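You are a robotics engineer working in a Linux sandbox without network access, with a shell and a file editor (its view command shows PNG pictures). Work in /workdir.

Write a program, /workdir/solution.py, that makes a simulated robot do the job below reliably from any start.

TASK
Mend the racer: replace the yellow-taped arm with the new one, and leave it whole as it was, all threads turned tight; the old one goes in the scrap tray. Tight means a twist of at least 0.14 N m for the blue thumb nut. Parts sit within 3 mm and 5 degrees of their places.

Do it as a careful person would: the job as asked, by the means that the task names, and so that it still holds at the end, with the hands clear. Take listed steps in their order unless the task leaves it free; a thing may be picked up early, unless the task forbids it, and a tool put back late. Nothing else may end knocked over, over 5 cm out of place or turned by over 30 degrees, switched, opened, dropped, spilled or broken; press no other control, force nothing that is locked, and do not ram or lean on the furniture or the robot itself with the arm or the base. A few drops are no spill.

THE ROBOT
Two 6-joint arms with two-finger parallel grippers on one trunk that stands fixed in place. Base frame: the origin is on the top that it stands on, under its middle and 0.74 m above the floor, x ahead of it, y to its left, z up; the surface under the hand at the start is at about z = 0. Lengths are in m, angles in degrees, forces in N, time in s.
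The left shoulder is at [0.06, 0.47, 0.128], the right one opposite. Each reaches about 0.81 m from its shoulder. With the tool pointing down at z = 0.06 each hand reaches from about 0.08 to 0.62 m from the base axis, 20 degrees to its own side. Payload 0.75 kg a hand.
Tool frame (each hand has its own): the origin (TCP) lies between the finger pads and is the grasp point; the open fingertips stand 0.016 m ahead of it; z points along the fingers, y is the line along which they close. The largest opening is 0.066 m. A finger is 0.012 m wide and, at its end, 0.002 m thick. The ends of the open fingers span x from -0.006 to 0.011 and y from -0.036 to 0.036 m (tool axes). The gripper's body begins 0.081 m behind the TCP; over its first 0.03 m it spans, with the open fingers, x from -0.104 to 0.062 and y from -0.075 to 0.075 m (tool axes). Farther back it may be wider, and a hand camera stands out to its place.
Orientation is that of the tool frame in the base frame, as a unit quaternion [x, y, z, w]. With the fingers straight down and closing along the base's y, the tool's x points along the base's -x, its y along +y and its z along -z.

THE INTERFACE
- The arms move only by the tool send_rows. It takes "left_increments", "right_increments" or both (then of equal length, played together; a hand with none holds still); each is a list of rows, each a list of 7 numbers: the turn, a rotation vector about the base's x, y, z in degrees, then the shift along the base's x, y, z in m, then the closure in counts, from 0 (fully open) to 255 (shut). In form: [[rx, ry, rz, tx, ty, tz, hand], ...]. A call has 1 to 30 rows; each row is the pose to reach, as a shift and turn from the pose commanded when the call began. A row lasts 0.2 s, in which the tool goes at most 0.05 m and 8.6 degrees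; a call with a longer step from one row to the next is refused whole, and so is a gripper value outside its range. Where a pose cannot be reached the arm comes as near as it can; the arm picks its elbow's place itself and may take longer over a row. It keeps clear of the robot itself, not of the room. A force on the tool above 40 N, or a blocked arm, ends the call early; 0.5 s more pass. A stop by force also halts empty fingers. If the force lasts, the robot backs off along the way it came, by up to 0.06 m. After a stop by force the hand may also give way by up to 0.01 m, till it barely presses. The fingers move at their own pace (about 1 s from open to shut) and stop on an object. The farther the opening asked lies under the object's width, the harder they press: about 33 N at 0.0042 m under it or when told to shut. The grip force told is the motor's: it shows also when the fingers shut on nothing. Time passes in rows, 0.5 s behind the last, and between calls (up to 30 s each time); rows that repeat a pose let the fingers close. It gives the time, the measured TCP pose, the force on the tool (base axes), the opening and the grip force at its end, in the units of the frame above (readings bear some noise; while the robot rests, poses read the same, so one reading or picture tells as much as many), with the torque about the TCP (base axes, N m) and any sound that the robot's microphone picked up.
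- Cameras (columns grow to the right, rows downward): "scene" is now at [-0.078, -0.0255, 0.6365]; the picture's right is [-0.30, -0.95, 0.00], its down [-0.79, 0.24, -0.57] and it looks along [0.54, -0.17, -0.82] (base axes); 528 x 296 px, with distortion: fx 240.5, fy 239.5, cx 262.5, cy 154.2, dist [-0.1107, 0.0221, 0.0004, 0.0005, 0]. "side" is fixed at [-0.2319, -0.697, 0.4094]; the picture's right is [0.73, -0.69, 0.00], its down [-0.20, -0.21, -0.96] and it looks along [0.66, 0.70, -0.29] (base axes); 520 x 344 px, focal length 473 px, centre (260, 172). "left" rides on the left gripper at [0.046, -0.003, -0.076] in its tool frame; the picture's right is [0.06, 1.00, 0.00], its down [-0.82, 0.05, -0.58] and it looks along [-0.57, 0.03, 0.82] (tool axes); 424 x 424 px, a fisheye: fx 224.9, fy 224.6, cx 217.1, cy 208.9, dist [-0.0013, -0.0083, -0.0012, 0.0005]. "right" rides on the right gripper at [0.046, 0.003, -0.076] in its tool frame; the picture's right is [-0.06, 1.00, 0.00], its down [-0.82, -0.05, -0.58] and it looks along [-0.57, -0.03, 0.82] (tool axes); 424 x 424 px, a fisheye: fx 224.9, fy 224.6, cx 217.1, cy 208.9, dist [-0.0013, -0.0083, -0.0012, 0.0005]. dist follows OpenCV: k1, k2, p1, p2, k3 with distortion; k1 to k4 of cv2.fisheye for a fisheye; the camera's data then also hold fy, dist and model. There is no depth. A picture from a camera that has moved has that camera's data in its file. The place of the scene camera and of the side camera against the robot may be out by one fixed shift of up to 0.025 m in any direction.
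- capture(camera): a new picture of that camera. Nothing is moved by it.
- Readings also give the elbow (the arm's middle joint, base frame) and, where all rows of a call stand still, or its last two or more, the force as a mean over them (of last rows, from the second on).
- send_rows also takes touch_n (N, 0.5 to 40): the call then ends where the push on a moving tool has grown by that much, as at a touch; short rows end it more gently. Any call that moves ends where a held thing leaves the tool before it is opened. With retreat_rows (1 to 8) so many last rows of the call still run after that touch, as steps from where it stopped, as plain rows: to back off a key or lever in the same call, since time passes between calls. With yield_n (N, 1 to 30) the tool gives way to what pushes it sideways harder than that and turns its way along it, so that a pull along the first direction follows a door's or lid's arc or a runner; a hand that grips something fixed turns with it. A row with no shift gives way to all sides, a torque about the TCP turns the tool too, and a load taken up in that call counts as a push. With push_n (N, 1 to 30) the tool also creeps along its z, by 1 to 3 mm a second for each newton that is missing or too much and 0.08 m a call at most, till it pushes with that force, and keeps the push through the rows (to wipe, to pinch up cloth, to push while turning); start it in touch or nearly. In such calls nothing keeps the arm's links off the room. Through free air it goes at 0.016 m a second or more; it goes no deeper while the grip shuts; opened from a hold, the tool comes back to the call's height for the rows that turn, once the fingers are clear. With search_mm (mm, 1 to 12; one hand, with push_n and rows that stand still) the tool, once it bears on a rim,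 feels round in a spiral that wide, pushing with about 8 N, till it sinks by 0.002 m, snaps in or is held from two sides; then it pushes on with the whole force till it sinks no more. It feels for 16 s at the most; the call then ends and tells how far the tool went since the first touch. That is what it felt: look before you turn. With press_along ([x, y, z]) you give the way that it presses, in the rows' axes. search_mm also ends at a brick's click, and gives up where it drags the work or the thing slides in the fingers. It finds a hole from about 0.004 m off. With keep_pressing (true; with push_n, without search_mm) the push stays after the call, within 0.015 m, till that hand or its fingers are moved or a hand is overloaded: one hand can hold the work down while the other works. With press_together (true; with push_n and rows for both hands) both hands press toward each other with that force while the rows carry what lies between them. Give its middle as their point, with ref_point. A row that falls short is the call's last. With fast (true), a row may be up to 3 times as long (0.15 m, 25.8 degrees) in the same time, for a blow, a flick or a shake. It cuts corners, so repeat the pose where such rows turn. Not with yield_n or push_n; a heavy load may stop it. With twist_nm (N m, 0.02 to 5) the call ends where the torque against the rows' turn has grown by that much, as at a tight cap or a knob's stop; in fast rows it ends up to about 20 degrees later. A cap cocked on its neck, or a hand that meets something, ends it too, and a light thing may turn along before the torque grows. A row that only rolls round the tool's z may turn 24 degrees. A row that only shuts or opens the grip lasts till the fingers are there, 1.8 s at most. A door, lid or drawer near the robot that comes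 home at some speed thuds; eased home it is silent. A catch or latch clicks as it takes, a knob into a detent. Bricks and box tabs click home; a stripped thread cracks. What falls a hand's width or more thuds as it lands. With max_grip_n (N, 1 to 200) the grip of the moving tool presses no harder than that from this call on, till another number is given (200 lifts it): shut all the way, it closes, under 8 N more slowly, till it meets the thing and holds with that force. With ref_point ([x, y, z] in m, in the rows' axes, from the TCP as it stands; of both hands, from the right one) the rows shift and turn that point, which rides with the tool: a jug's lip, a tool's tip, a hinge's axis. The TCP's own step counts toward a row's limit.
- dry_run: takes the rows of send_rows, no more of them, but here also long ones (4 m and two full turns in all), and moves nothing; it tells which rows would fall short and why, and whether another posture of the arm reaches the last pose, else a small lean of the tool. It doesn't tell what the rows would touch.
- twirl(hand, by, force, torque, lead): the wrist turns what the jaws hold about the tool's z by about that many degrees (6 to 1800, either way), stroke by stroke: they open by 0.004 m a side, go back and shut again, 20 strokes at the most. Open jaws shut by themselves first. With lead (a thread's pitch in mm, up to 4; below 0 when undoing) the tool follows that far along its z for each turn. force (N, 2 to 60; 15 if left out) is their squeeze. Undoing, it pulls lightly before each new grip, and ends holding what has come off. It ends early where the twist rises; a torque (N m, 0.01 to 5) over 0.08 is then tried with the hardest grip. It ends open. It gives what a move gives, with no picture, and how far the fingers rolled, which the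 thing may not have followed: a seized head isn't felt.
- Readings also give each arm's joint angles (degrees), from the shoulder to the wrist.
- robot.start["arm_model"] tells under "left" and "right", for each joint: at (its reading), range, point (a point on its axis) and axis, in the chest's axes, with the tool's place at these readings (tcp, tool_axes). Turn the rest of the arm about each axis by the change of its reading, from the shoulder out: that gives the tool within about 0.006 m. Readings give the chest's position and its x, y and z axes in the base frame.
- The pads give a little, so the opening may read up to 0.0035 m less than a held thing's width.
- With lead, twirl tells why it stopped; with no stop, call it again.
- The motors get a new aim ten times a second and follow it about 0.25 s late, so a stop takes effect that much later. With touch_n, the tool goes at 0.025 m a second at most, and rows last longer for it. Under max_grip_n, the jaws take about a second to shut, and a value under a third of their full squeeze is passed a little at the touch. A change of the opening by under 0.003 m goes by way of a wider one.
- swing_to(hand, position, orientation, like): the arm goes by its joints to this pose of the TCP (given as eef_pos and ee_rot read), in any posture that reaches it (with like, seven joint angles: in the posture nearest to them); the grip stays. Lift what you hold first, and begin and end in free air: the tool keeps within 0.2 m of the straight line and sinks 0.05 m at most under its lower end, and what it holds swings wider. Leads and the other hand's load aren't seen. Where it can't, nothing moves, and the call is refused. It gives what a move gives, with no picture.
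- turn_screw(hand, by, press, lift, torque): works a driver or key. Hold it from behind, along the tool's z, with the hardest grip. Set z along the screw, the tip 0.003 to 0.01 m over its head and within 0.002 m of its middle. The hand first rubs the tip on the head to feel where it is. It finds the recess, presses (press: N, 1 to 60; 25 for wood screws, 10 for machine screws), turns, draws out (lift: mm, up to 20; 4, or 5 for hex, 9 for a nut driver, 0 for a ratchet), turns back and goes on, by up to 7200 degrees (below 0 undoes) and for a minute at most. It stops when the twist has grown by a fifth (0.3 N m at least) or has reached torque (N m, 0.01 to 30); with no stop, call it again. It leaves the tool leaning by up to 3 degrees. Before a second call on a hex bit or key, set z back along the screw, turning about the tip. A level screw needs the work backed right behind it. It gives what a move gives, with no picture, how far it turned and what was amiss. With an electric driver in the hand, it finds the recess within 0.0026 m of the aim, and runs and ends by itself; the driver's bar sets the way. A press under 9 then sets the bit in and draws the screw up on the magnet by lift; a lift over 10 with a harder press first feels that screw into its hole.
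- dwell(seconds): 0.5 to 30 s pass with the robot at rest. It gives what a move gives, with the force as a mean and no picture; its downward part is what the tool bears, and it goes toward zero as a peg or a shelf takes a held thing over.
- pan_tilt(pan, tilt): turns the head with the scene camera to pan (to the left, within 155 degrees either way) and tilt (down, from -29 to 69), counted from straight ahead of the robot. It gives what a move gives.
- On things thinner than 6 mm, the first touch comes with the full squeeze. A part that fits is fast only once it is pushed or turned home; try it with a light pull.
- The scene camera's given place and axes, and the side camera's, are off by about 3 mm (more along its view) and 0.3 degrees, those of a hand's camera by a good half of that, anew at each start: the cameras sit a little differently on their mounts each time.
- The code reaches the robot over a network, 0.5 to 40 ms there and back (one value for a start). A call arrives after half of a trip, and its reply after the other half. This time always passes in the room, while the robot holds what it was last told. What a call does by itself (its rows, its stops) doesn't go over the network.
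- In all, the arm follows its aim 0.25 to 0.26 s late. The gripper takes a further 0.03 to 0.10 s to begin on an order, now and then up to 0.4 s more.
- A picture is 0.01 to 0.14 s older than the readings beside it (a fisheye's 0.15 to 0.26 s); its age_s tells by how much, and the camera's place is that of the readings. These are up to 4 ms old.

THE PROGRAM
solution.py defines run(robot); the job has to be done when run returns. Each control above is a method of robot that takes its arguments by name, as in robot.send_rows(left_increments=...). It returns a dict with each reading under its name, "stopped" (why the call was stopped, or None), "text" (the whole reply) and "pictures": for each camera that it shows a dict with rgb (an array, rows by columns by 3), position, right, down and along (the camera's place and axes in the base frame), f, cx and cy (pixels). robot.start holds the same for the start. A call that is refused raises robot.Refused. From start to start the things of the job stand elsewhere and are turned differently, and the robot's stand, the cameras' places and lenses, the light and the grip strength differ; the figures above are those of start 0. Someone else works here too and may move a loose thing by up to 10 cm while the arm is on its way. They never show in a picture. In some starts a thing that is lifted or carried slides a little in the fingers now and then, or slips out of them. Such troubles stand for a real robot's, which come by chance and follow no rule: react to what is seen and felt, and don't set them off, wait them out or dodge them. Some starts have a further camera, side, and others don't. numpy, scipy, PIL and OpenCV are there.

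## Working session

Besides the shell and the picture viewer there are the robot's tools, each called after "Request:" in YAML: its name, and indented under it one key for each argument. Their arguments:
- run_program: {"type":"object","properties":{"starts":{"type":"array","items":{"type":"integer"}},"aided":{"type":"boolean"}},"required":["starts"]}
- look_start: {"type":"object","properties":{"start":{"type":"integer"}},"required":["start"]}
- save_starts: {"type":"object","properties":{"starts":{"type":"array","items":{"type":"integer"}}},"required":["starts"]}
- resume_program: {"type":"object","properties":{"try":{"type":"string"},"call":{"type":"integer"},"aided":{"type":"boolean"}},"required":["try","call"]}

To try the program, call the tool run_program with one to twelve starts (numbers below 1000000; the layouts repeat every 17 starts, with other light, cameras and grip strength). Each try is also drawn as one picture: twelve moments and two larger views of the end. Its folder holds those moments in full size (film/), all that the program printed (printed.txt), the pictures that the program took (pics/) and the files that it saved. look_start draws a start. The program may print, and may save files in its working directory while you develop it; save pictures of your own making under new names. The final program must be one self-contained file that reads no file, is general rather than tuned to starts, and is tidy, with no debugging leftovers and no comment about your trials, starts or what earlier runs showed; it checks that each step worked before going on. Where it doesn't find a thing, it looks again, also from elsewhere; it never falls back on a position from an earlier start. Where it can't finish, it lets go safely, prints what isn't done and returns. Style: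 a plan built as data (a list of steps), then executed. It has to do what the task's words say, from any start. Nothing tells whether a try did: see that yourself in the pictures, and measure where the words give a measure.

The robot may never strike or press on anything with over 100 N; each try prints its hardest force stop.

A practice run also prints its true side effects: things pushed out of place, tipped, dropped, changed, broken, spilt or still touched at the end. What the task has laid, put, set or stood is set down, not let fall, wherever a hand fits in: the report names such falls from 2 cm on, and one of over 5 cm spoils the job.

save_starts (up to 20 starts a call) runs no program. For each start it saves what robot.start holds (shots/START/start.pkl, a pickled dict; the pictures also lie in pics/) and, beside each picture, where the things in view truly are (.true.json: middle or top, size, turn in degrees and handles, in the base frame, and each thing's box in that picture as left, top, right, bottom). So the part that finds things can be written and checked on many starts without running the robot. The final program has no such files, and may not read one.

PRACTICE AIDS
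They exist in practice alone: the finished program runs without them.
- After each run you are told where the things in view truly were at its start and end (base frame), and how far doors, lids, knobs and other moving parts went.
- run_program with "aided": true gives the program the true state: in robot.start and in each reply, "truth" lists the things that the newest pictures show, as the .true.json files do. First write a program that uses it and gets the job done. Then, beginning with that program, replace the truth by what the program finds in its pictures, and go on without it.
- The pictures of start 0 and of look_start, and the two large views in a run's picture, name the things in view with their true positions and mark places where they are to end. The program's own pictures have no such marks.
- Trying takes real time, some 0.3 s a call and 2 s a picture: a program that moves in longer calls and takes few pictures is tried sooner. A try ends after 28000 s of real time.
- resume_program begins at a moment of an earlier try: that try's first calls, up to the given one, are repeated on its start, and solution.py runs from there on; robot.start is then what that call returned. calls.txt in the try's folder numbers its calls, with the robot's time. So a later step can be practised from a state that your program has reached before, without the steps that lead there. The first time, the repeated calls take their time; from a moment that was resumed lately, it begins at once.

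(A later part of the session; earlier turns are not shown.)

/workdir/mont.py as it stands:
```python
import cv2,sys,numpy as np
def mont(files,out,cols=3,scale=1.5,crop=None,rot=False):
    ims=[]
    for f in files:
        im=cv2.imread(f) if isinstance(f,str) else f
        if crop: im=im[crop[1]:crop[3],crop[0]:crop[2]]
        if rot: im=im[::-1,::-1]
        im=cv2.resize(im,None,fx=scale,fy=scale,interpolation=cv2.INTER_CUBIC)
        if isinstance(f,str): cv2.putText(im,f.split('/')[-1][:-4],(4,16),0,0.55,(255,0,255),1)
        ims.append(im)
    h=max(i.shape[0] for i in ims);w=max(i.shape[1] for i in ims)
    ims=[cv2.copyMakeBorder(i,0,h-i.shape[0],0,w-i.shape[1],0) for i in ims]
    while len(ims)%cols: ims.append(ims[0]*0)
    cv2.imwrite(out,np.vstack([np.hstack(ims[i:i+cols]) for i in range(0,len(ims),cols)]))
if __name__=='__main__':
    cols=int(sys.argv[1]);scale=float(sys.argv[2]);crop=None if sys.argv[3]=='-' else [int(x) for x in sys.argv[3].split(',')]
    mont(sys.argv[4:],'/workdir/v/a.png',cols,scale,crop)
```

View /workdir/v/a.png

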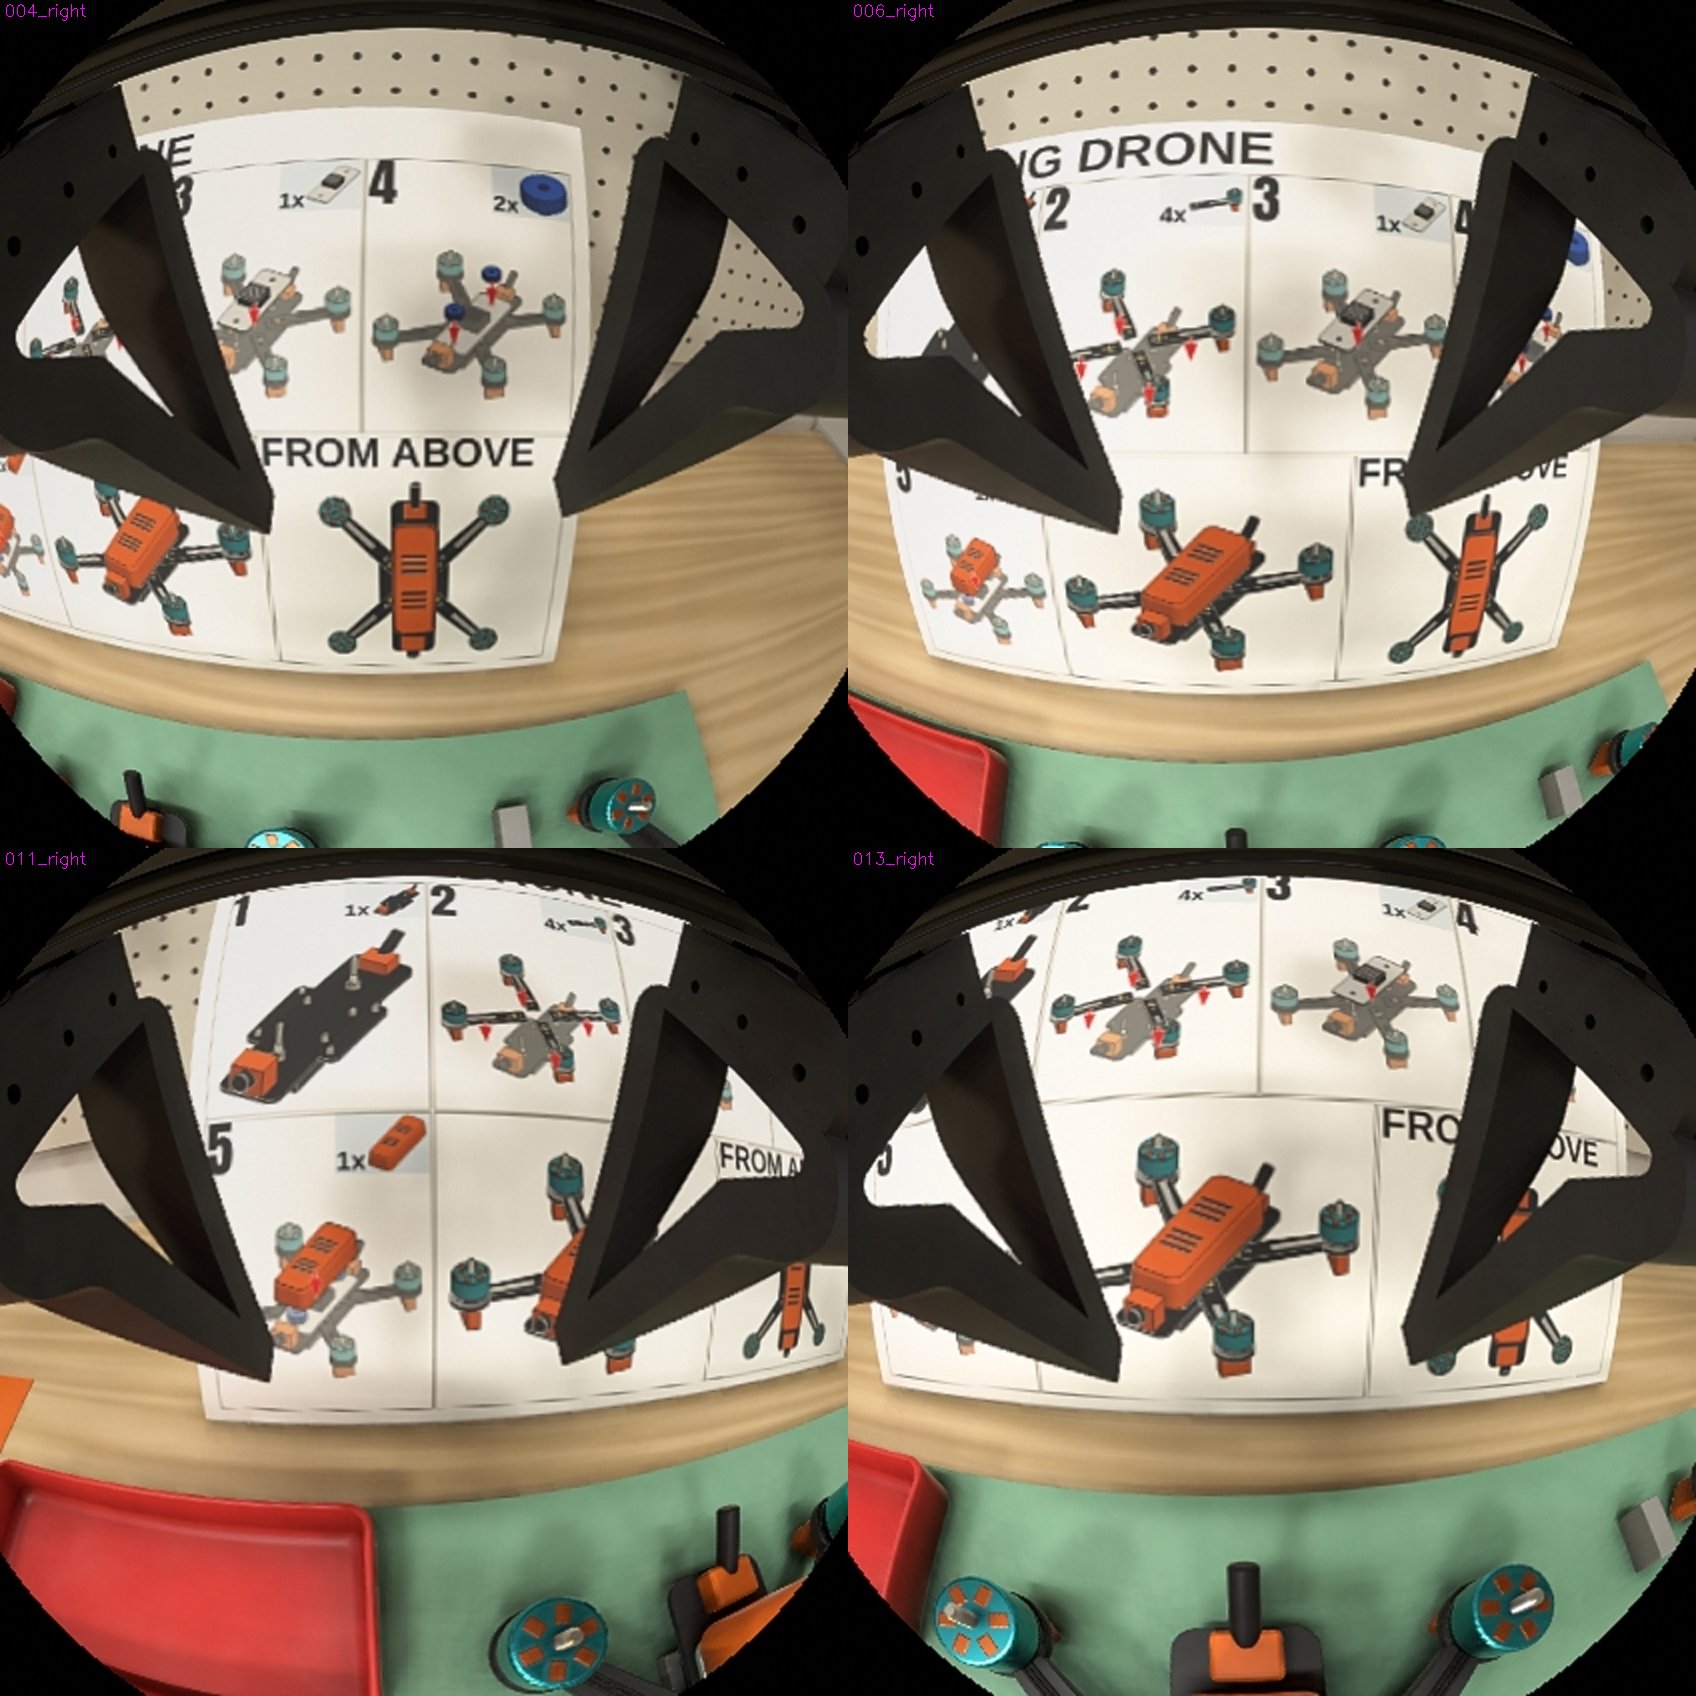

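View /workdir/v/b.png

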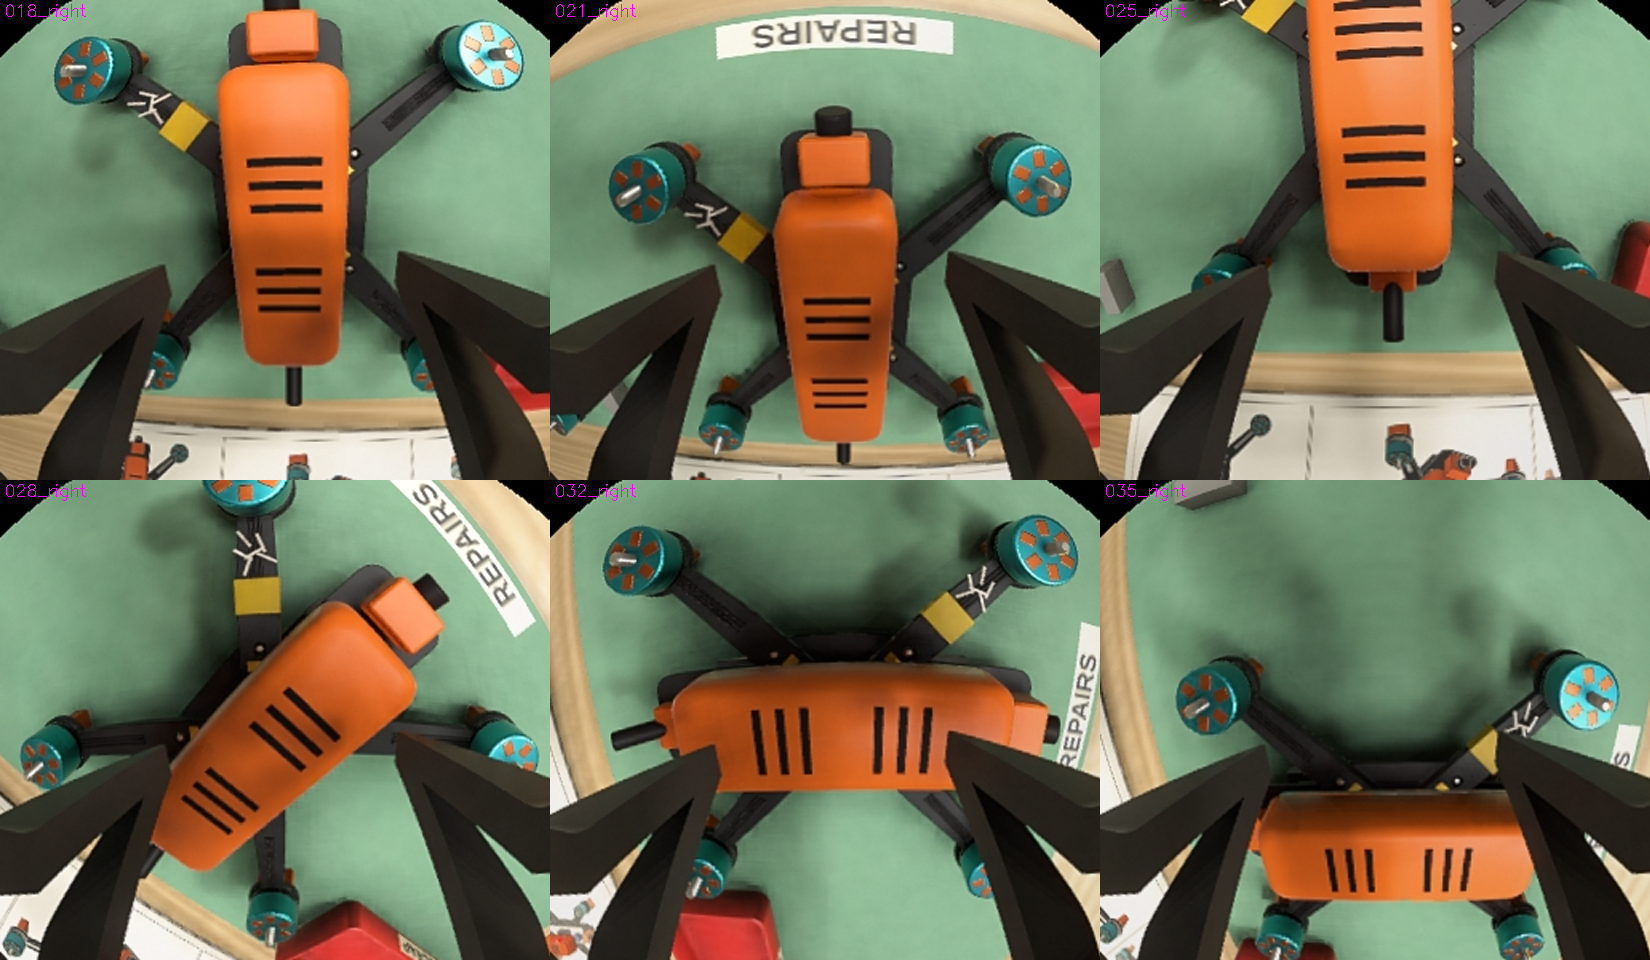

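```bash
cd /workdir; python3 - <<'E'
import sys; sys.path.insert(0,'/workdir')
from mont import mont
P='/workdir/runs/003_start0/pics/'
mont([P+f'{i:03d}_right.png' for i in [61,64,68]],'/workdir/v/a.png',3,2.4,crop=[100,30,334,260])
mont([P+f'{i:03d}_right.png' for i in [11]],'/workdir/v/b.png',1,7,crop=[190,280,330,410],rot=True)
E
tail -n +35 runs/003_start0/printed.txt | grep move | cut -c1-200 | tail -22
```

```text
move [ 0.33  -0.125  0.1  ] err [-5.9 -0.7  3.5] [0.5 0.6 0.2] None [-2.1, -2.1, -0.8] [0.03, -0.01, -0.04] [52.1, 17.8, 0.0, 90.1, 0.9, 72.1, -38.4] [] 1.8
move [ 0.33  -0.125  0.1  ] err [-0.6  0.4  0.2] [0.2 0.4 0.4] None [-2.3, -3.3, -0.8] [0.03, 0.01, -0.01] [51.9, 18.8, 0.0, 89.2, 0.4, 72.1, -38.6] [] 1.3
move [ 0.33 -0.18  0.1 ] err [ 3.9  3.4 -2.8] [ 0.1  0.2 -0.3] None [2.8, 2.0, -0.4] [0.01, 0.02, -0.02] [46.9, 12.5, 0.0, 99.2, 0.2, 68.4, -42.9] [] 1.1
move [ 0.33 -0.18  0.1 ] err [ 0.4 -0.9  0.1] [ 0.   0.  -0.2] None [1.9, 2.9, -0.4] [-0.01, 0.0, -0.05] [46.9, 11.3, 0.0, 100.4, 0.0, 68.3, -43.1] [] 0.8
move [ 0.33  -0.125  0.1  ] err [ 0.5 -5.8  3.5] [ 0.6  0.4 -0.5] None [-1.1, -2.6, 0.2] [0.02, -0.04, -0.01] [51.2, 17.6, 0.0, 90.3, 0.6, 71.8, -83.6] [] 1.6
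move [ 0.33  -0.125  0.1  ] err [-0.7  1.   0. ] [-0.2  0.1  0.7] None [-1.8, -2.5, 0.6] [-0.05, 0.03, 0.0] [52.2, 19.0, 0.0, 89.0, -0.1, 72.2, -83.6] [] 1.4
move [ 0.33  -0.125  0.1  ] err [-2.4  2.  -0.3] [0.3 1.1 0.1] None [0.2, -0.6, -0.5] [-0.03, 0.01, -0.02] [51.9, 19.1, 0.0, 88.8, 1.1, 72.5, -128.7] [] 1.8
move [ 0.33  -0.125  0.1  ] err [ 0.9  0.8 -0.3] [-0.1  0.3  0.5] None [-0.9, 0.0, 0.4] [-0.04, 0.06, 0.03] [51.9, 19.2, 0.0, 88.8, 0.1, 72.3, -128.7] [] 0.8
move [ 0.33  -0.125  0.1  ] err [ 1.4 -3.7  0.5] [-2.1 -0.3 -0.2] None [-2.1, -2.6, -0.8] [0.07, -0.04, 0.07] [52.2, 19.4, 0.0, 88.3, -1.6, 73.8, -37.2] [] 2.3
move [ 0.33  -0.125  0.1  ] err [0.6 3.3 0.3] [-0.2  0.  -0.5] None [0.8, 0.1, 0.0] [-0.06, 0.03, -0.01] [52.2, 19.4, 0.0, 88.3, -0.1, 72.5, -37.3] [] 1.4
move [ 0.33  -0.125  0.1  ] err [ 0.  -2.3 -0.2] [-1.8  0.   0.1] None [-1.5, -1.8, 0.6] [0.04, -0.02, 0.04] [52.3, 19.4, 0.0, 88.4, -1.1, 73.6, 52.4] [] 2.1
move [ 0.33  -0.125  0.1  ] err [ 0.5  3.7 -2. ] [ 0.  -0.2 -0.1] None [1.8, 1.8, 0.4] [-0.06, 0.07, -0.03] [52.3, 19.4, 0.0, 88.8, -0.1, 71.7, 52.3] [] 0.7
move [ 0.33  -0.125  0.1  ] err [-0.4 -1.5 -2.8] [-1.3 -0.1  0.3] None [0.8, 0.8, -0.8] [0.05, -0.01, 0.01] [52.3, 19.3, 0.0, 89.0, -0.9, 72.6, 97.2] [] 1.4
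move [ 0.33  -0.125  0.1  ] err [-0.1  1.6 -0.9] [-0.2 -0.3  0.1] None [1.7, 2.5, 0.3] [-0.02, -0.01, 0.03] [52.3, 19.1, 0.0, 89.0, -0.4, 72.0, 97.2] [] 0.8
move [ 0.33  -0.125  0.1  ] err [ 0.9 -1.  -0.4] [-0.8 -0.6  0.2] None [1.7, 2.0, -1.5] [-0.04, -0.01, 0.06] [52.3, 18.9, 0.0, 89.2, -1.0, 72.1, 142.3] [] 1.6
move [ 0.33  -0.125  0.1  ] err [-1.1  0.6 -0.3] [-0.4 -0.1 -0. ] None [1.7, 2.8, 0.2] [-0.04, 0.01, 0.06] [52.3, 18.9, 0.0, 89.2, -0.3, 72.1, 142.3] [] 1.3
move [ 0.38 -0.33  0.11] err [1.2 2.6 6.6] [ 0.6  2.7 -0.7] None [2.8, 1.9, 0.1] [0.03, -0.03, -0.07] [23.0, 3.7, 0.0, 107.2, 1.7, 71.3, 23.1] [] 2.1
move [ 0.38 -0.33  0.11] err [-0.5 -3.2  1. ] [0.1 0.5 0. ] None [3.0, 1.3, -0.7] [0.01, 0.04, -0.04] [23.0, 2.3, 0.0, 110.1, 0.2, 67.9, 22.9] [] 0.7
move [ 0.38 -0.36  0.1 ] err [-0.1  3.3 -1.1] [ 1.   0.2 -0.1] None [2.4, 1.5, 0.4] [-0.04, 0.03, -0.05] [18.9, 1.6, 0.0, 113.6, 1.1, 64.8, -20.4] [] 1.5
move [ 0.38 -0.36  0.1 ] err [-0.3  0.2 -0.1] [0.2 0.2 0.3] None [2.2, 1.0, -0.2] [0.06, -0.01, -0.05] [18.9, 1.3, 0.0, 113.7, 0.2, 65.1, -20.5] [] 0.8
move [ 0.38 -0.36  0.1 ] err [-3.9 -2.3 -0.1] [ 1.   1.6 -0.1] None [-1.2, -0.1, -1.2] [0.02, -0.04, -0.05] [18.0, 1.3, 0.0, 113.7, 1.5, 66.2, -111.6] [] 2.5
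move [ 0.38 -0.36  0.1 ] err [ 0.8 -2.1  0.1] [ 0.1 -0.   0.1] None [-1.7, -1.1, 0.0] [0.0, 0.04, 0.02] [18.5, 1.3, 0.0, 113.7, 0.1, 64.9, -110.5] [] 1.4
```

View /workdir/v/a.png

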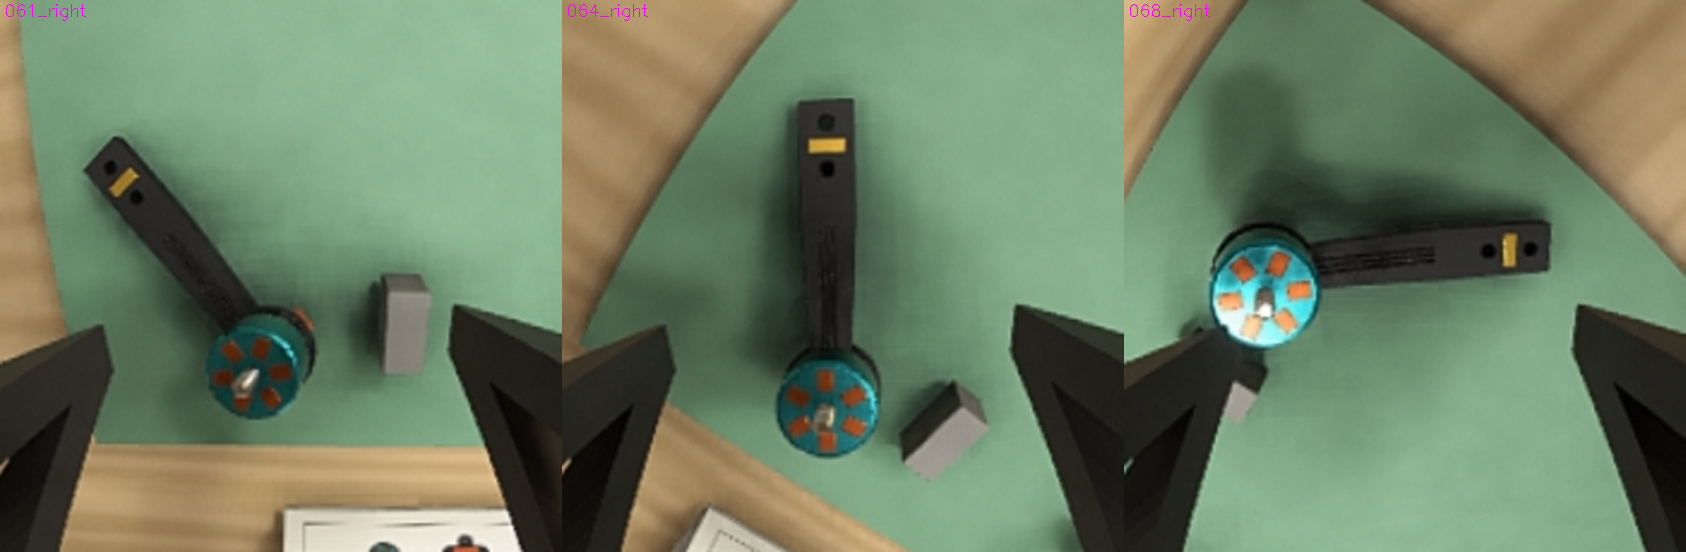

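View /workdir/v/b.png

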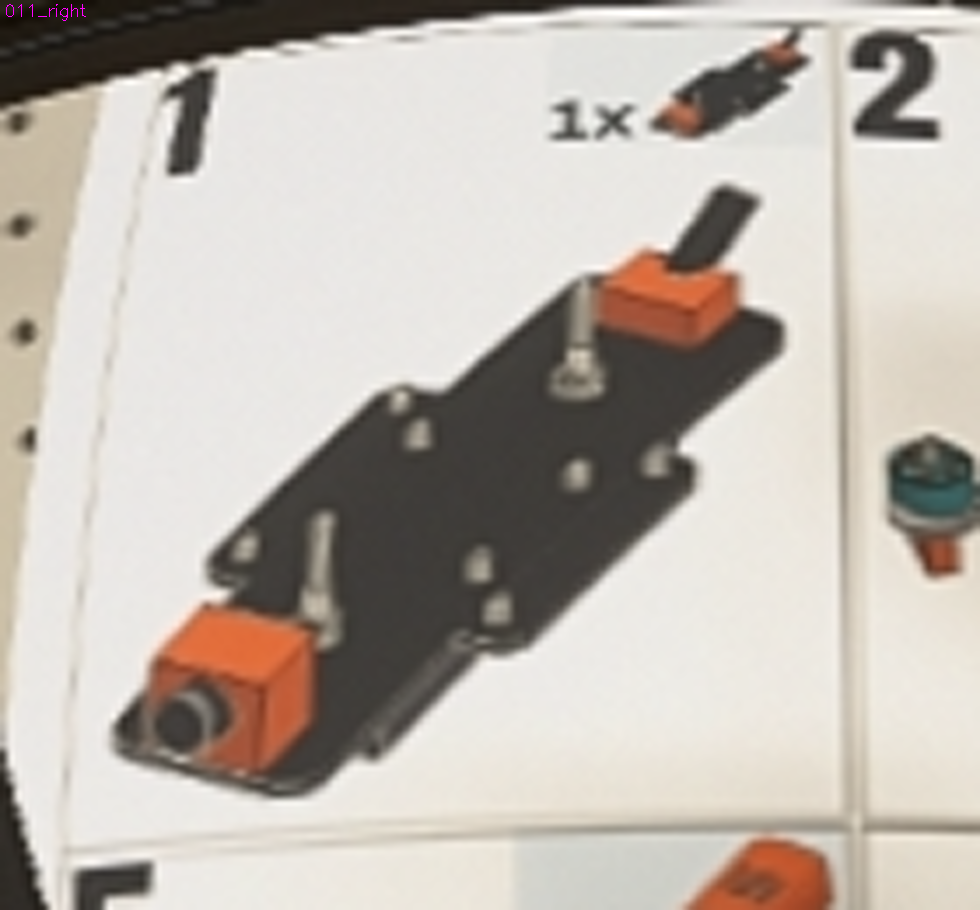

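```bash
cd /workdir; cat > lib0.py <<'E'
import numpy as np, pickle, time
from scipy.spatial.transform import Rotation as Ro
DOWN=np.diag([-1.,1,-1])
def rz(a): return Ro.from_euler('z',a,degrees=True).as_matrix()
def ry(a): return Ro.from_euler('y',a,degrees=True).as_matrix()
def rx(a): return Ro.from_euler('x',a,degrees=True).as_matrix()
class B:
    def __init__(s,robot):
        s.r=robot; s.last=robot.start; s.g={'left':0,'right':0}; s.log=[]; s.n=0
    def pose(s,h='right'): return np.array(s.last[h+'_eef_pos']),Ro.from_quat(s.last[h+'_ee_rot']).as_matrix()
    def rows(s,h,rows,**k):
        s.last=s.r.send_rows(**{h+'_increments':[[float(x) for x in r] for r in rows]},**k); s.n+=1
        s.log.append(dict(kind='rows',h=h,rows=rows,k=k,o={a:b for a,b in s.last.items() if a!='pictures'}))
    def say(s,t,h='right'):
        o=s.last
        print(s.n,t,o[h+'_eef_pos'],o['stopped'],'F',o[h+'_force'],o[h+'_moment'],'gap',o[h+'_finger_gap'],o[h+'_grip_force'],[l for l in o['text'].split('\n') if ':' not in l or l.split(':')[0] not in o])
    def move(s,p,R,h='right',step=0.025,n=1,**k):
      for _ in range(n):
        p0,R0=s.pose(h)
        d=np.array(p)-p0; w=Ro.from_matrix(R@R0.T).as_rotvec(degrees=True)
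        n=int(min(28,max(1,np.ceil(np.linalg.norm(d)/step),np.ceil(np.linalg.norm(w)/7))))
        rows=[list(w*i/n)+list(d*i/n)+[s.g[h]] for i in range(1,n+1)]
        rows+=[rows[-1]]*min(2,30-n)
        s.rows(h,rows,**k)
      s.say('move',h)
    def grip(s,g,h='right',**k):
        s.g[h]=g; s.rows(h,[[0,0,0,0,0,0,g]]*3,**k); s.say('grip',h)
    def shot(s,c='right',tag=''):
        o=s.r.capture(camera=c); s.n+=1
        s.log.append(dict(kind='shot',tag=tag,cam=c,pic={k:v for k,v in o['pictures'][c].items()},o={a:b for a,b in s.last.items() if a!='pictures'},keys=list(o),truth=o.get('truth')))
        return o
    def save(s): pickle.dump(s.log,open('log.pkl','wb'))
    def orbit(s,c,yaws,tilt,dist,tag=''):
        for y in yaws:
            R=rz(y)@ry(-tilt)@DOWN
            along=R@np.array([-0.45,0,0.89])
            p=np.array(c)-along*dist-R@np.array([0.046,0.003,-0.076])
            s.move(p,R); s.shot(tag=tag)
E
cat > solution.py <<'E'
import sys; sys.path.insert(0,'/workdir')
from lib0 import *
def run(robot):
    b=B(robot)
    try:
        b.move([0.25,0.3,0.25],DOWN,'left')
        c=[0.33,-0.125,0.04]
        b.move([0.3,-0.125,0.14],DOWN)
        b.orbit(c,[0,30,60,90,120,90,45,0,-45],30,0.19,'whole')
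        b.move([0.33,-0.125,0.12],DOWN,n=2); b.shot(tag='whole')
        b.move([0.33,-0.125,0.066],DOWN,step=0.01,n=2); b.shot(tag='whole')
        b.grip(255,max_grip_n=15); b.shot(tag='grip')
        for z in [0.07,0.075,0.085,0.12]:
            b.move([0.33,-0.125,z],DOWN,step=0.004); b.shot(tag='lift')
        b.shot('side'); b.shot('scene')
    finally: b.save()
E
```

```text
(no output)
```

Request:
run_program:
  starts: [0]
  aided: true

```text
start 0: the program ran to its end; ended at 42 s after 38 calls; force stops 0; side effects: rq canopy is still touched; picture: runs/004_start0/film.png
truly, at the start (base frame, m): arm middle [0.377, -0.172, 0.038], turned -45.0 degrees; arm middle [0.377, -0.077, 0.038], turned 45.0 degrees; arm middle [0.283, -0.078, 0.038], turned 135.0 degrees; arm middle [0.386, -0.367, 0.03], turned 39.0 degrees; silver clamp plate middle [0.33, -0.125, 0.041], turned -90.0 degrees; orange canopy middle [0.33, -0.125, 0.051], turned -90.0 degrees; yellow-taped arm middle [0.283, -0.172, 0.038], turned -135.0 degrees; scrap top [0.42, 0.08, 0.013], turned -90.0 degrees; scrap tray middle [0.42, 0.08, 0.023], turned -90.0 degrees; racer body middle [0.334, -0.125, 0.034], turned -90.0 degrees; green repair board middle [0.33, -0.125, 0.014], turned -90.0 degrees; racer leaflet middle [0.608, -0.134, 0.133], turned -91.0 degrees; landing pad middle [0.366, 0.37, 0.001], its own corners [[0.208, 0.537, 0.001], [0.205, 0.21, 0.001], [0.535, 0.212, 0.001], [0.425, 0.393, 0.001]], 88% lying open; grey wire reel middle [0.699, 0.265, 0.377], turned 90.0 degrees
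truly, at the end (base frame, m): arm middle [0.377, -0.173, 0.038], turned -45.0 degrees; arm middle [0.377, -0.078, 0.038], turned 45.0 degrees; arm middle [0.283, -0.078, 0.038], turned 135.0 degrees; arm middle [0.386, -0.367, 0.03], turned 39.0 degrees; silver clamp plate middle [0.33, -0.126, 0.041], turned -90.0 degrees; blue thumb nut middle [0.286, -0.126, 0.044], turned -90.0 degrees; blue thumb nut middle [0.374, -0.125, 0.044], turned -90.0 degrees; orange canopy middle [0.333, -0.125, 0.107], turned -91.0 degrees; yellow-taped arm middle [0.283, -0.173, 0.038], turned -135.0 degrees; scrap top [0.42, 0.08, 0.013], turned -90.0 degrees; racer body middle [0.334, -0.126, 0.034], turned -90.0 degrees; green repair board middle [0.33, -0.125, 0.014], turned -90.0 degrees; scrap tray middle [0.42, 0.08, 0.023], turned -90.0 degrees; racer leaflet middle [0.608, -0.134, 0.133], turned -91.0 degrees; landing pad middle [0.366, 0.37, 0.001], its own corners [[0.208, 0.537, 0.001], [0.205, 0.21, 0.001], [0.535, 0.212, 0.001], [0.425, 0.393, 0.001]], 88% lying open
1 move [0.2503, 0.3007, 0.2571] None F [0.4, -1.5, 1.9] [-0.01, 0.01, 0.03] gap 0.066 0.0 []
2 move [0.2995, -0.1275, 0.1431] None F [0.0, -0.5, 2.1] [0.02, 0.05, 0.04] gap 0.0661 0.1 []
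3 move [0.2482, -0.1285, 0.0953] None F [0.6, 3.5, -0.7] [-0.03, 0.04, -0.03] gap 0.0661 0.1 []
5 move [0.2585, -0.1662, 0.1029] None F [0.7, 2.8, -0.2] [-0.01, 0.04, -0.03] gap 0.0661 0.0 []
7 move [0.2906, -0.1991, 0.1003] None F [-1.8, -0.9, -1.2] [0.02, -0.05, -0.03] gap 0.0661 0.1 []
9 move [0.3333, -0.2046, 0.1019] None F [-1.6, -1.6, 0.0] [0.04, 0.02, 0.01] gap 0.0661 0.2 []
11 move [0.3721, -0.1925, 0.0996] None F [-3.4, -0.6, 0.0] [0.03, 0.0, -0.04] gap 0.0661 0.0 []
13 move [0.3394, -0.2078, 0.0987] None F [3.0, 0.3, -0.9] [0.01, -0.04, 0.02] gap 0.0661 0.1 []
15 move [0.2748, -0.1827, 0.1033] None F [2.6, 2.6, -0.3] [0.03, 0.01, 0.0] gap 0.0661 0.1 []
17 move [0.248, -0.1325, 0.1007] None F [-0.1, -1.9, -0.4] [-0.01, 0.01, 0.04] gap 0.0661 0.1 []
19 move [0.2693, -0.0677, 0.1012] None F [-0.9, -4.1, -0.7] [0.01, -0.04, 0.07] gap 0.0661 0.1 []
22 move [0.3325, -0.1248, 0.1229] None F [1.5, 2.8, -0.4] [0.0, 0.04, -0.03] gap 0.0661 0.1 []
25 move [0.3294, -0.1263, 0.0653] None F [-0.2, -0.5, -0.3] [-0.02, -0.01, -0.07] gap 0.0661 0.0 []
27 grip [0.3279, -0.1249, 0.0644] None F [0.1, -0.2, 0.1] [0.06, -0.08, -0.06] gap 0.042 12.6 []
29 move [0.3279, -0.1249, 0.0647] None F [0.5, 1.7, -0.3] [0.09, -0.02, -0.07] gap 0.042 12.3 []
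31 move [0.328, -0.1263, 0.0689] None F [-0.1, 0.2, -1.7] [0.07, 0.01, 0.06] gap 0.042 12.7 []
33 move [0.3301, -0.1254, 0.0827] None F [-0.1, 0.6, -1.8] [0.02, -0.04, 0.05] gap 0.042 12.9 []
35 move [0.3312, -0.1242, 0.1195] None F [0.7, -0.7, -2.1] [-0.01, -0.02, 0.02] gap 0.042 12.4 []
```

```bash
cd /workdir; cat > dv.py <<'E'
import pickle,glob,sys,cv2,numpy as np
from mont import mont
def run(n): return sorted(glob.glob(f'/workdir/runs/{n:03d}_*'))[0]
def shots(n,cam=None):
    return [e for e in pickle.load(open(run(n)+'/log.pkl','rb')) if e['kind']=='shot' and (cam is None or e['cam']==cam)]
def show(n,idx,cols=3,scale=1.5,crop=None,out='a'):
    S=shots(n); ims=[]
    for i in idx:
        im=np.ascontiguousarray(S[i]['pic']['rgb'][...,::-1])
        if crop: im=im[crop[1]:crop[3],crop[0]:crop[2]]
        im=cv2.resize(im,None,fx=scale,fy=scale,interpolation=cv2.INTER_CUBIC)
        cv2.putText(im,f"{i} {S[i]['tag']}",(4,16),0,0.55,(255,0,255),1); ims.append(im)
    mont(ims,f'/workdir/v/{out}.png',cols,1)
E
python3 -c "
from dv import *
show(4,[0,1,3,6],2,2.6,[70,70,370,270])
show(4,[10,11,14,15],2,1.6,None,'b')
print(shots(4)[0]['keys'])
"
```

```text
['stopped', 'text', 'taken', 'truth', 'pictures']
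```

View /workdir/v/a.png

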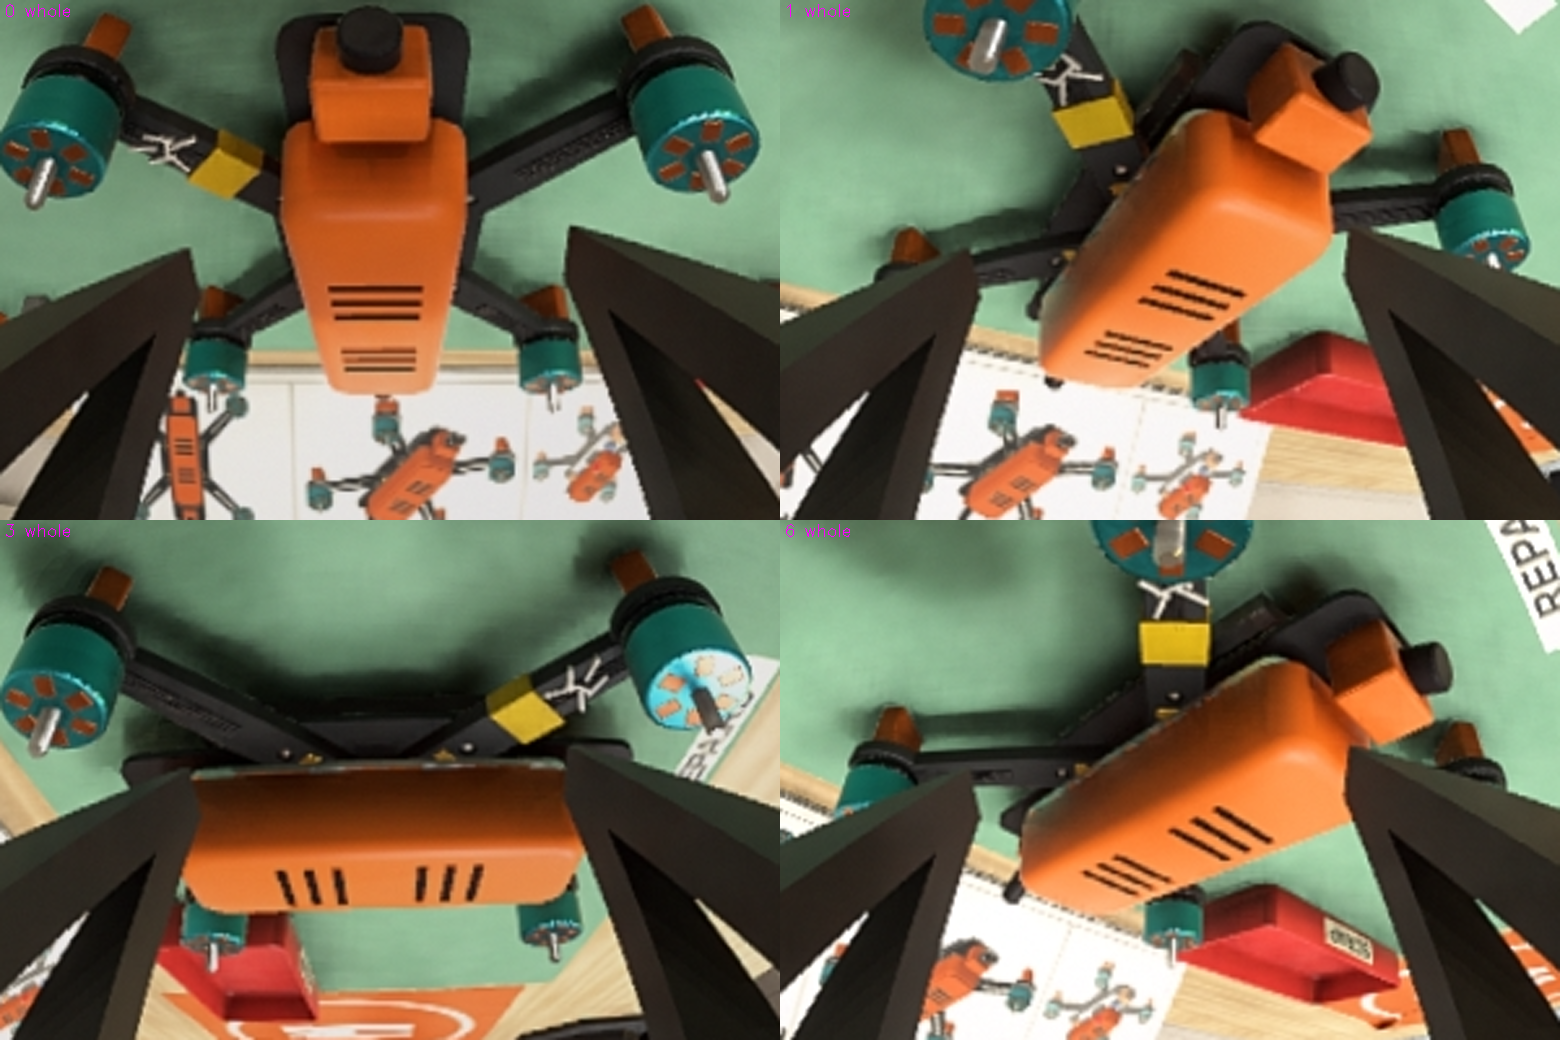

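View /workdir/v/b.png

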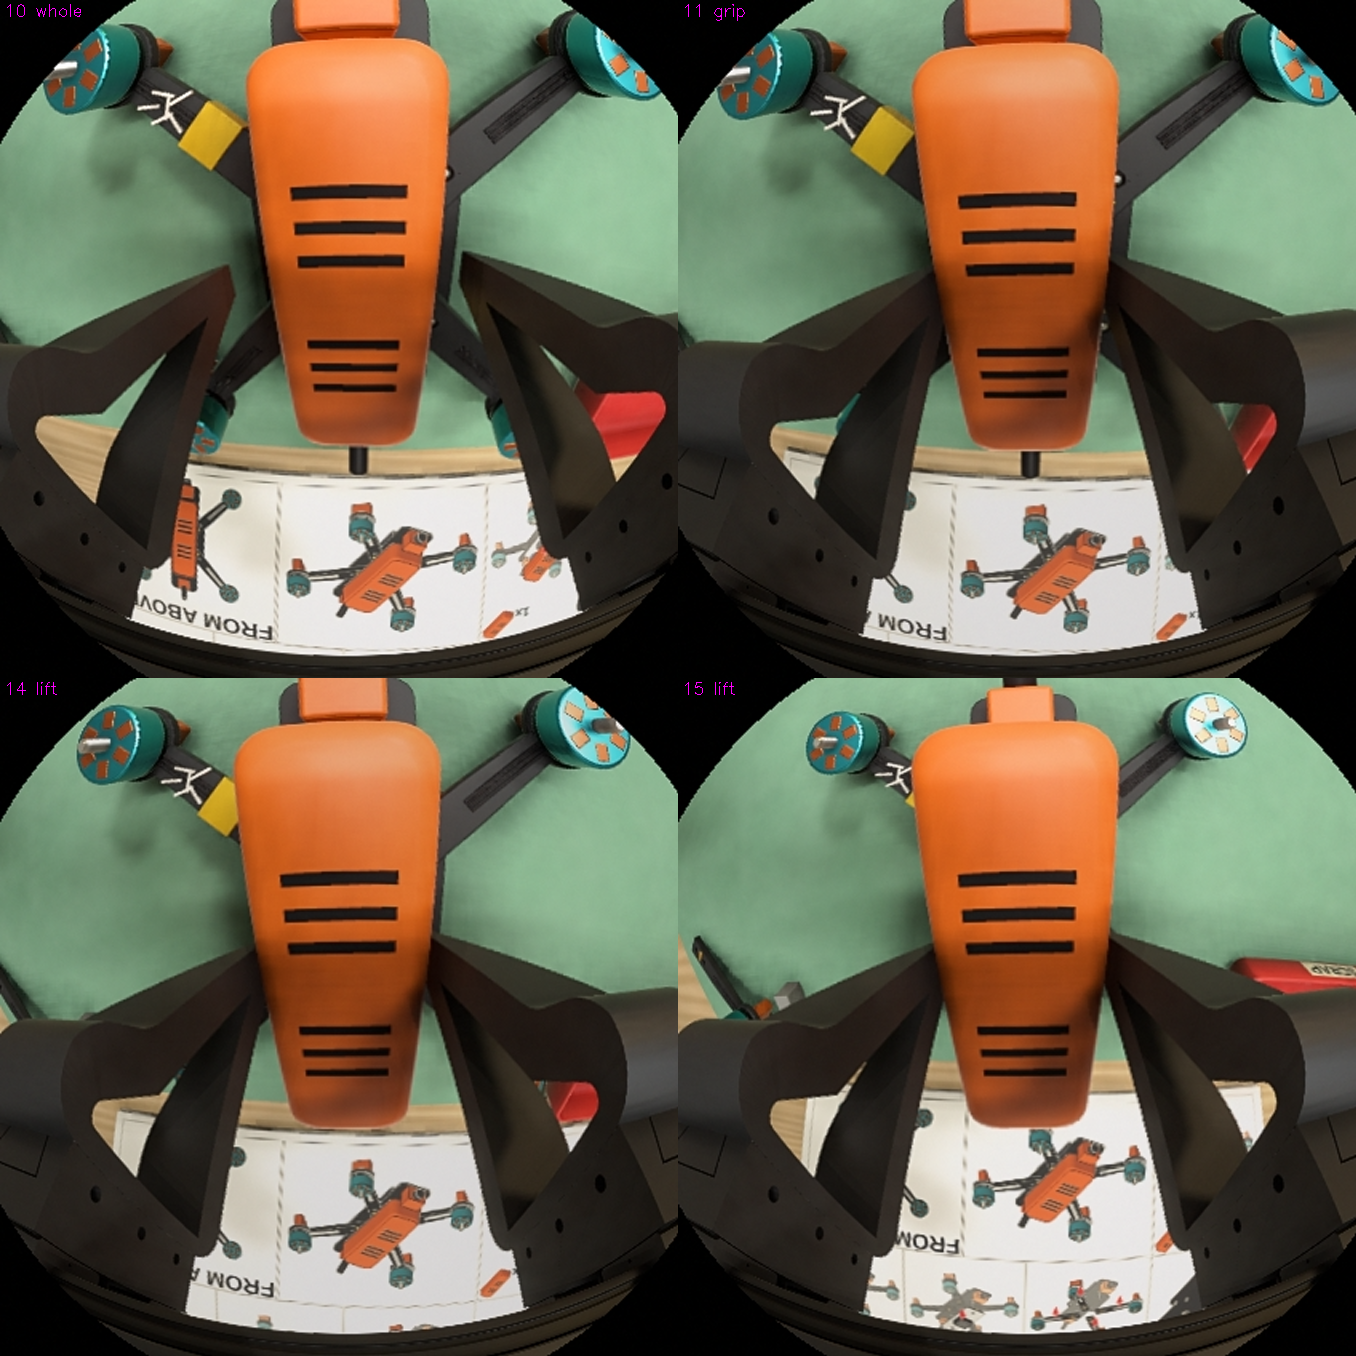

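```bash
cd /workdir; cat > solution.py <<'E'
import sys; sys.path.insert(0,'/workdir')
from lib0 import *
def run(robot):
    b=B(robot); b.g['right']=255
    try:
        b.rows('right',[[0,0,0,0,0,0,255]])
        b.move([0.26,-0.29,0.12],DOWN); b.shot(tag='carry')
        b.move([0.26,-0.29,0.05],DOWN,step=0.01,n=2); b.shot(tag='low')
        b.move([0.26,-0.29,0.03],DOWN,step=0.004,touch_n=3); b.shot(tag='down')
        b.grip(0); b.move([0.26,-0.29,0.12],DOWN,step=0.01); b.shot(tag='canopy')
        c=[0.33,-0.125,0.04]
        for p,yaw in [([0.33,-0.125,0.11],0),([0.33,-0.125,0.08],0),([0.286,-0.125,0.08],0),([0.374,-0.125,0.08],0),([0.33,-0.125,0.08],45),([0.33,-0.125,0.08],90),([0.286,-0.125,0.08],90),([0.374,-0.125,0.08],90),([0.33,-0.125,0.09],180),([0.33,-0.125,0.09],90)]:
            b.move(p,rz(yaw)@DOWN,n=2); b.shot(tag='open')
        b.orbit(c,[120,90,45,0,-45],30,0.19,'open')
        b.move([0.30,-0.125,0.11],DOWN,n=2)
    finally: b.save()
E
```

```text
(no output)
```

Request:
resume_program:
  try: "runs/004_start0"
  call: 38
  aided: true

```text
start 0: the program ran to its end; ended at 104 s after 53 calls; force stops 0; side effects: none; picture: runs/005_start0/film.png
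truly, at the start (base frame, m): arm middle [0.377, -0.172, 0.038], turned -45.0 degrees; arm middle [0.377, -0.077, 0.038], turned 45.0 degrees; arm middle [0.283, -0.078, 0.038], turned 135.0 degrees; arm middle [0.386, -0.367, 0.03], turned 39.0 degrees; silver clamp plate middle [0.33, -0.125, 0.041], turned -90.0 degrees; orange canopy middle [0.33, -0.125, 0.051], turned -90.0 degrees; yellow-taped arm middle [0.283, -0.172, 0.038], turned -135.0 degrees; scrap top [0.42, 0.08, 0.013], turned -90.0 degrees; scrap tray middle [0.42, 0.08, 0.023], turned -90.0 degrees; racer body middle [0.334, -0.125, 0.034], turned -90.0 degrees; green repair board middle [0.33, -0.125, 0.014], turned -90.0 degrees; racer leaflet middle [0.608, -0.134, 0.133], turned -91.0 degrees; landing pad middle [0.366, 0.37, 0.001], its own corners [[0.208, 0.537, 0.001], [0.205, 0.21, 0.001], [0.535, 0.212, 0.001], [0.425, 0.393, 0.001]], 88% lying open; grey wire reel middle [0.699, 0.265, 0.377], turned 90.0 degrees
truly, at the end (base frame, m): arm middle [0.377, -0.173, 0.038], turned -45.0 degrees; arm middle [0.377, -0.078, 0.038], turned 45.0 degrees; arm middle [0.283, -0.078, 0.038], turned 135.0 degrees; arm middle [0.386, -0.367, 0.03], turned 39.0 degrees; silver clamp plate middle [0.33, -0.125, 0.041], turned -90.0 degrees; blue thumb nut middle [0.286, -0.126, 0.044], turned -90.0 degrees; blue thumb nut middle [0.374, -0.125, 0.044], turned -90.0 degrees; orange canopy middle [0.263, -0.292, 0.023], turned -89.0 degrees; yellow-taped arm middle [0.283, -0.173, 0.038], turned -135.0 degrees; scrap top [0.42, 0.08, 0.013], turned -90.0 degrees; racer body middle [0.334, -0.125, 0.034], turned -90.0 degrees; green repair board middle [0.33, -0.125, 0.014], turned -90.0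 degrees; scrap tray middle [0.42, 0.08, 0.023], turned -90.0 degrees; landing pad middle [0.366, 0.37, 0.001], its own corners [[0.208, 0.537, 0.001], [0.205, 0.21, 0.001], [0.535, 0.212, 0.001], [0.425, 0.393, 0.001]], 88% lying open; racer leaflet middle [0.608, -0.134, 0.133], turned -91.0 degrees
2 move [0.2632, -0.2866, 0.1346] None F [1.9, 2.1, 0.1] [0.03, -0.06, -0.01] gap 0.0424 12.9 []
5 move [0.2597, -0.292, 0.0499] None F [0.6, -1.5, -0.2] [0.04, -0.03, -0.01] gap 0.0424 12.4 []
7 move [0.2604, -0.2895, 0.0348] stopped in row 7 (right hand): the force on the tool changed by as much as was asked; the commanded pose now lies on the row's line, as far along as the tool got F [0.1, 0.0, 0.7] [0.12, -0.09, -0.03] gap 0.0424 12.6 []
9 grip [0.2607, -0.2892, 0.0348] None F [1.2, 0.6, 0.4] [-0.02, 0.01, 0.01] gap 0.0661 0.1 []
10 move [0.2578, -0.2924, 0.1142] None F [0.4, -1.2, -2.3] [0.01, -0.03, 0.0] gap 0.0661 0.0 []
13 move [0.3309, -0.1243, 0.11] None F [-2.1, -2.8, -0.1] [0.0, -0.04, 0.03] gap 0.0661 0.1 []
16 move [0.3304, -0.124, 0.079] None F [-0.5, 0.1, 0.3] [0.04, -0.05, 0.02] gap 0.0661 0.0 []
19 move [0.2854, -0.126, 0.0793] None F [1.7, 3.0, -0.7] [-0.03, 0.02, 0.05] gap 0.0661 0.0 []
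22 move [0.3717, -0.1239, 0.0803] None F [-3.0, -1.6, -1.0] [0.07, 0.0, -0.04] gap 0.0661 0.0 []
25 move [0.3296, -0.1237, 0.078] None F [1.7, 2.5, -0.4] [-0.01, 0.05, 0.03] gap 0.0661 0.0 []
28 move [0.3298, -0.1266, 0.0814] None F [0.0, -0.6, -0.9] [-0.03, 0.04, -0.02] gap 0.0661 0.1 []
31 move [0.2866, -0.1244, 0.0809] None F [1.2, 2.1, 0.1] [0.0, -0.01, 0.08] gap 0.0661 0.1 []
34 move [0.3739, -0.1241, 0.0798] None F [-2.6, -2.7, -0.4] [0.04, -0.01, -0.01] gap 0.0661 0.1 []
37 move [0.3291, -0.1262, 0.09] None F [0.8, 0.8, 0.3] [0.07, 0.0, 0.02] gap 0.0661 0.1 []
40 move [0.3284, -0.1198, 0.0941] None F [0.0, 1.1, 1.2] [0.01, 0.01, -0.07] gap 0.0661 0.1 []
42 move [0.3723, -0.1965, 0.0991] None F [-2.6, -1.0, -0.4] [-0.01, -0.05, 0.0] gap 0.0661 0.0 []
44 move [0.338, -0.2064, 0.0982] None F [2.0, 2.5, 0.0] [0.01, -0.03, 0.01] gap 0.0661 0.0 []
46 move [0.2733, -0.1829, 0.1024] None F [0.3, 1.1, -0.4] [0.07, -0.02, 0.0] gap 0.0661 0.1 []
48 move [0.2479, -0.1336, 0.1012] None F [-0.9, -2.6, -0.2] [0.03, 0.0, 0.05] gap 0.0661 0.1 []
50 move [0.2686, -0.0651, 0.0997] None F [-0.7, -3.6, 0.4] [0.02, 0.0, 0.09] gap 0.0661 0.0 []
53 move [0.3021, -0.1269, 0.1097] None F [3.4, 2.1, 0.2] [-0.01, 0.03, -0.06] gap 0.0661 0.0 []
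```

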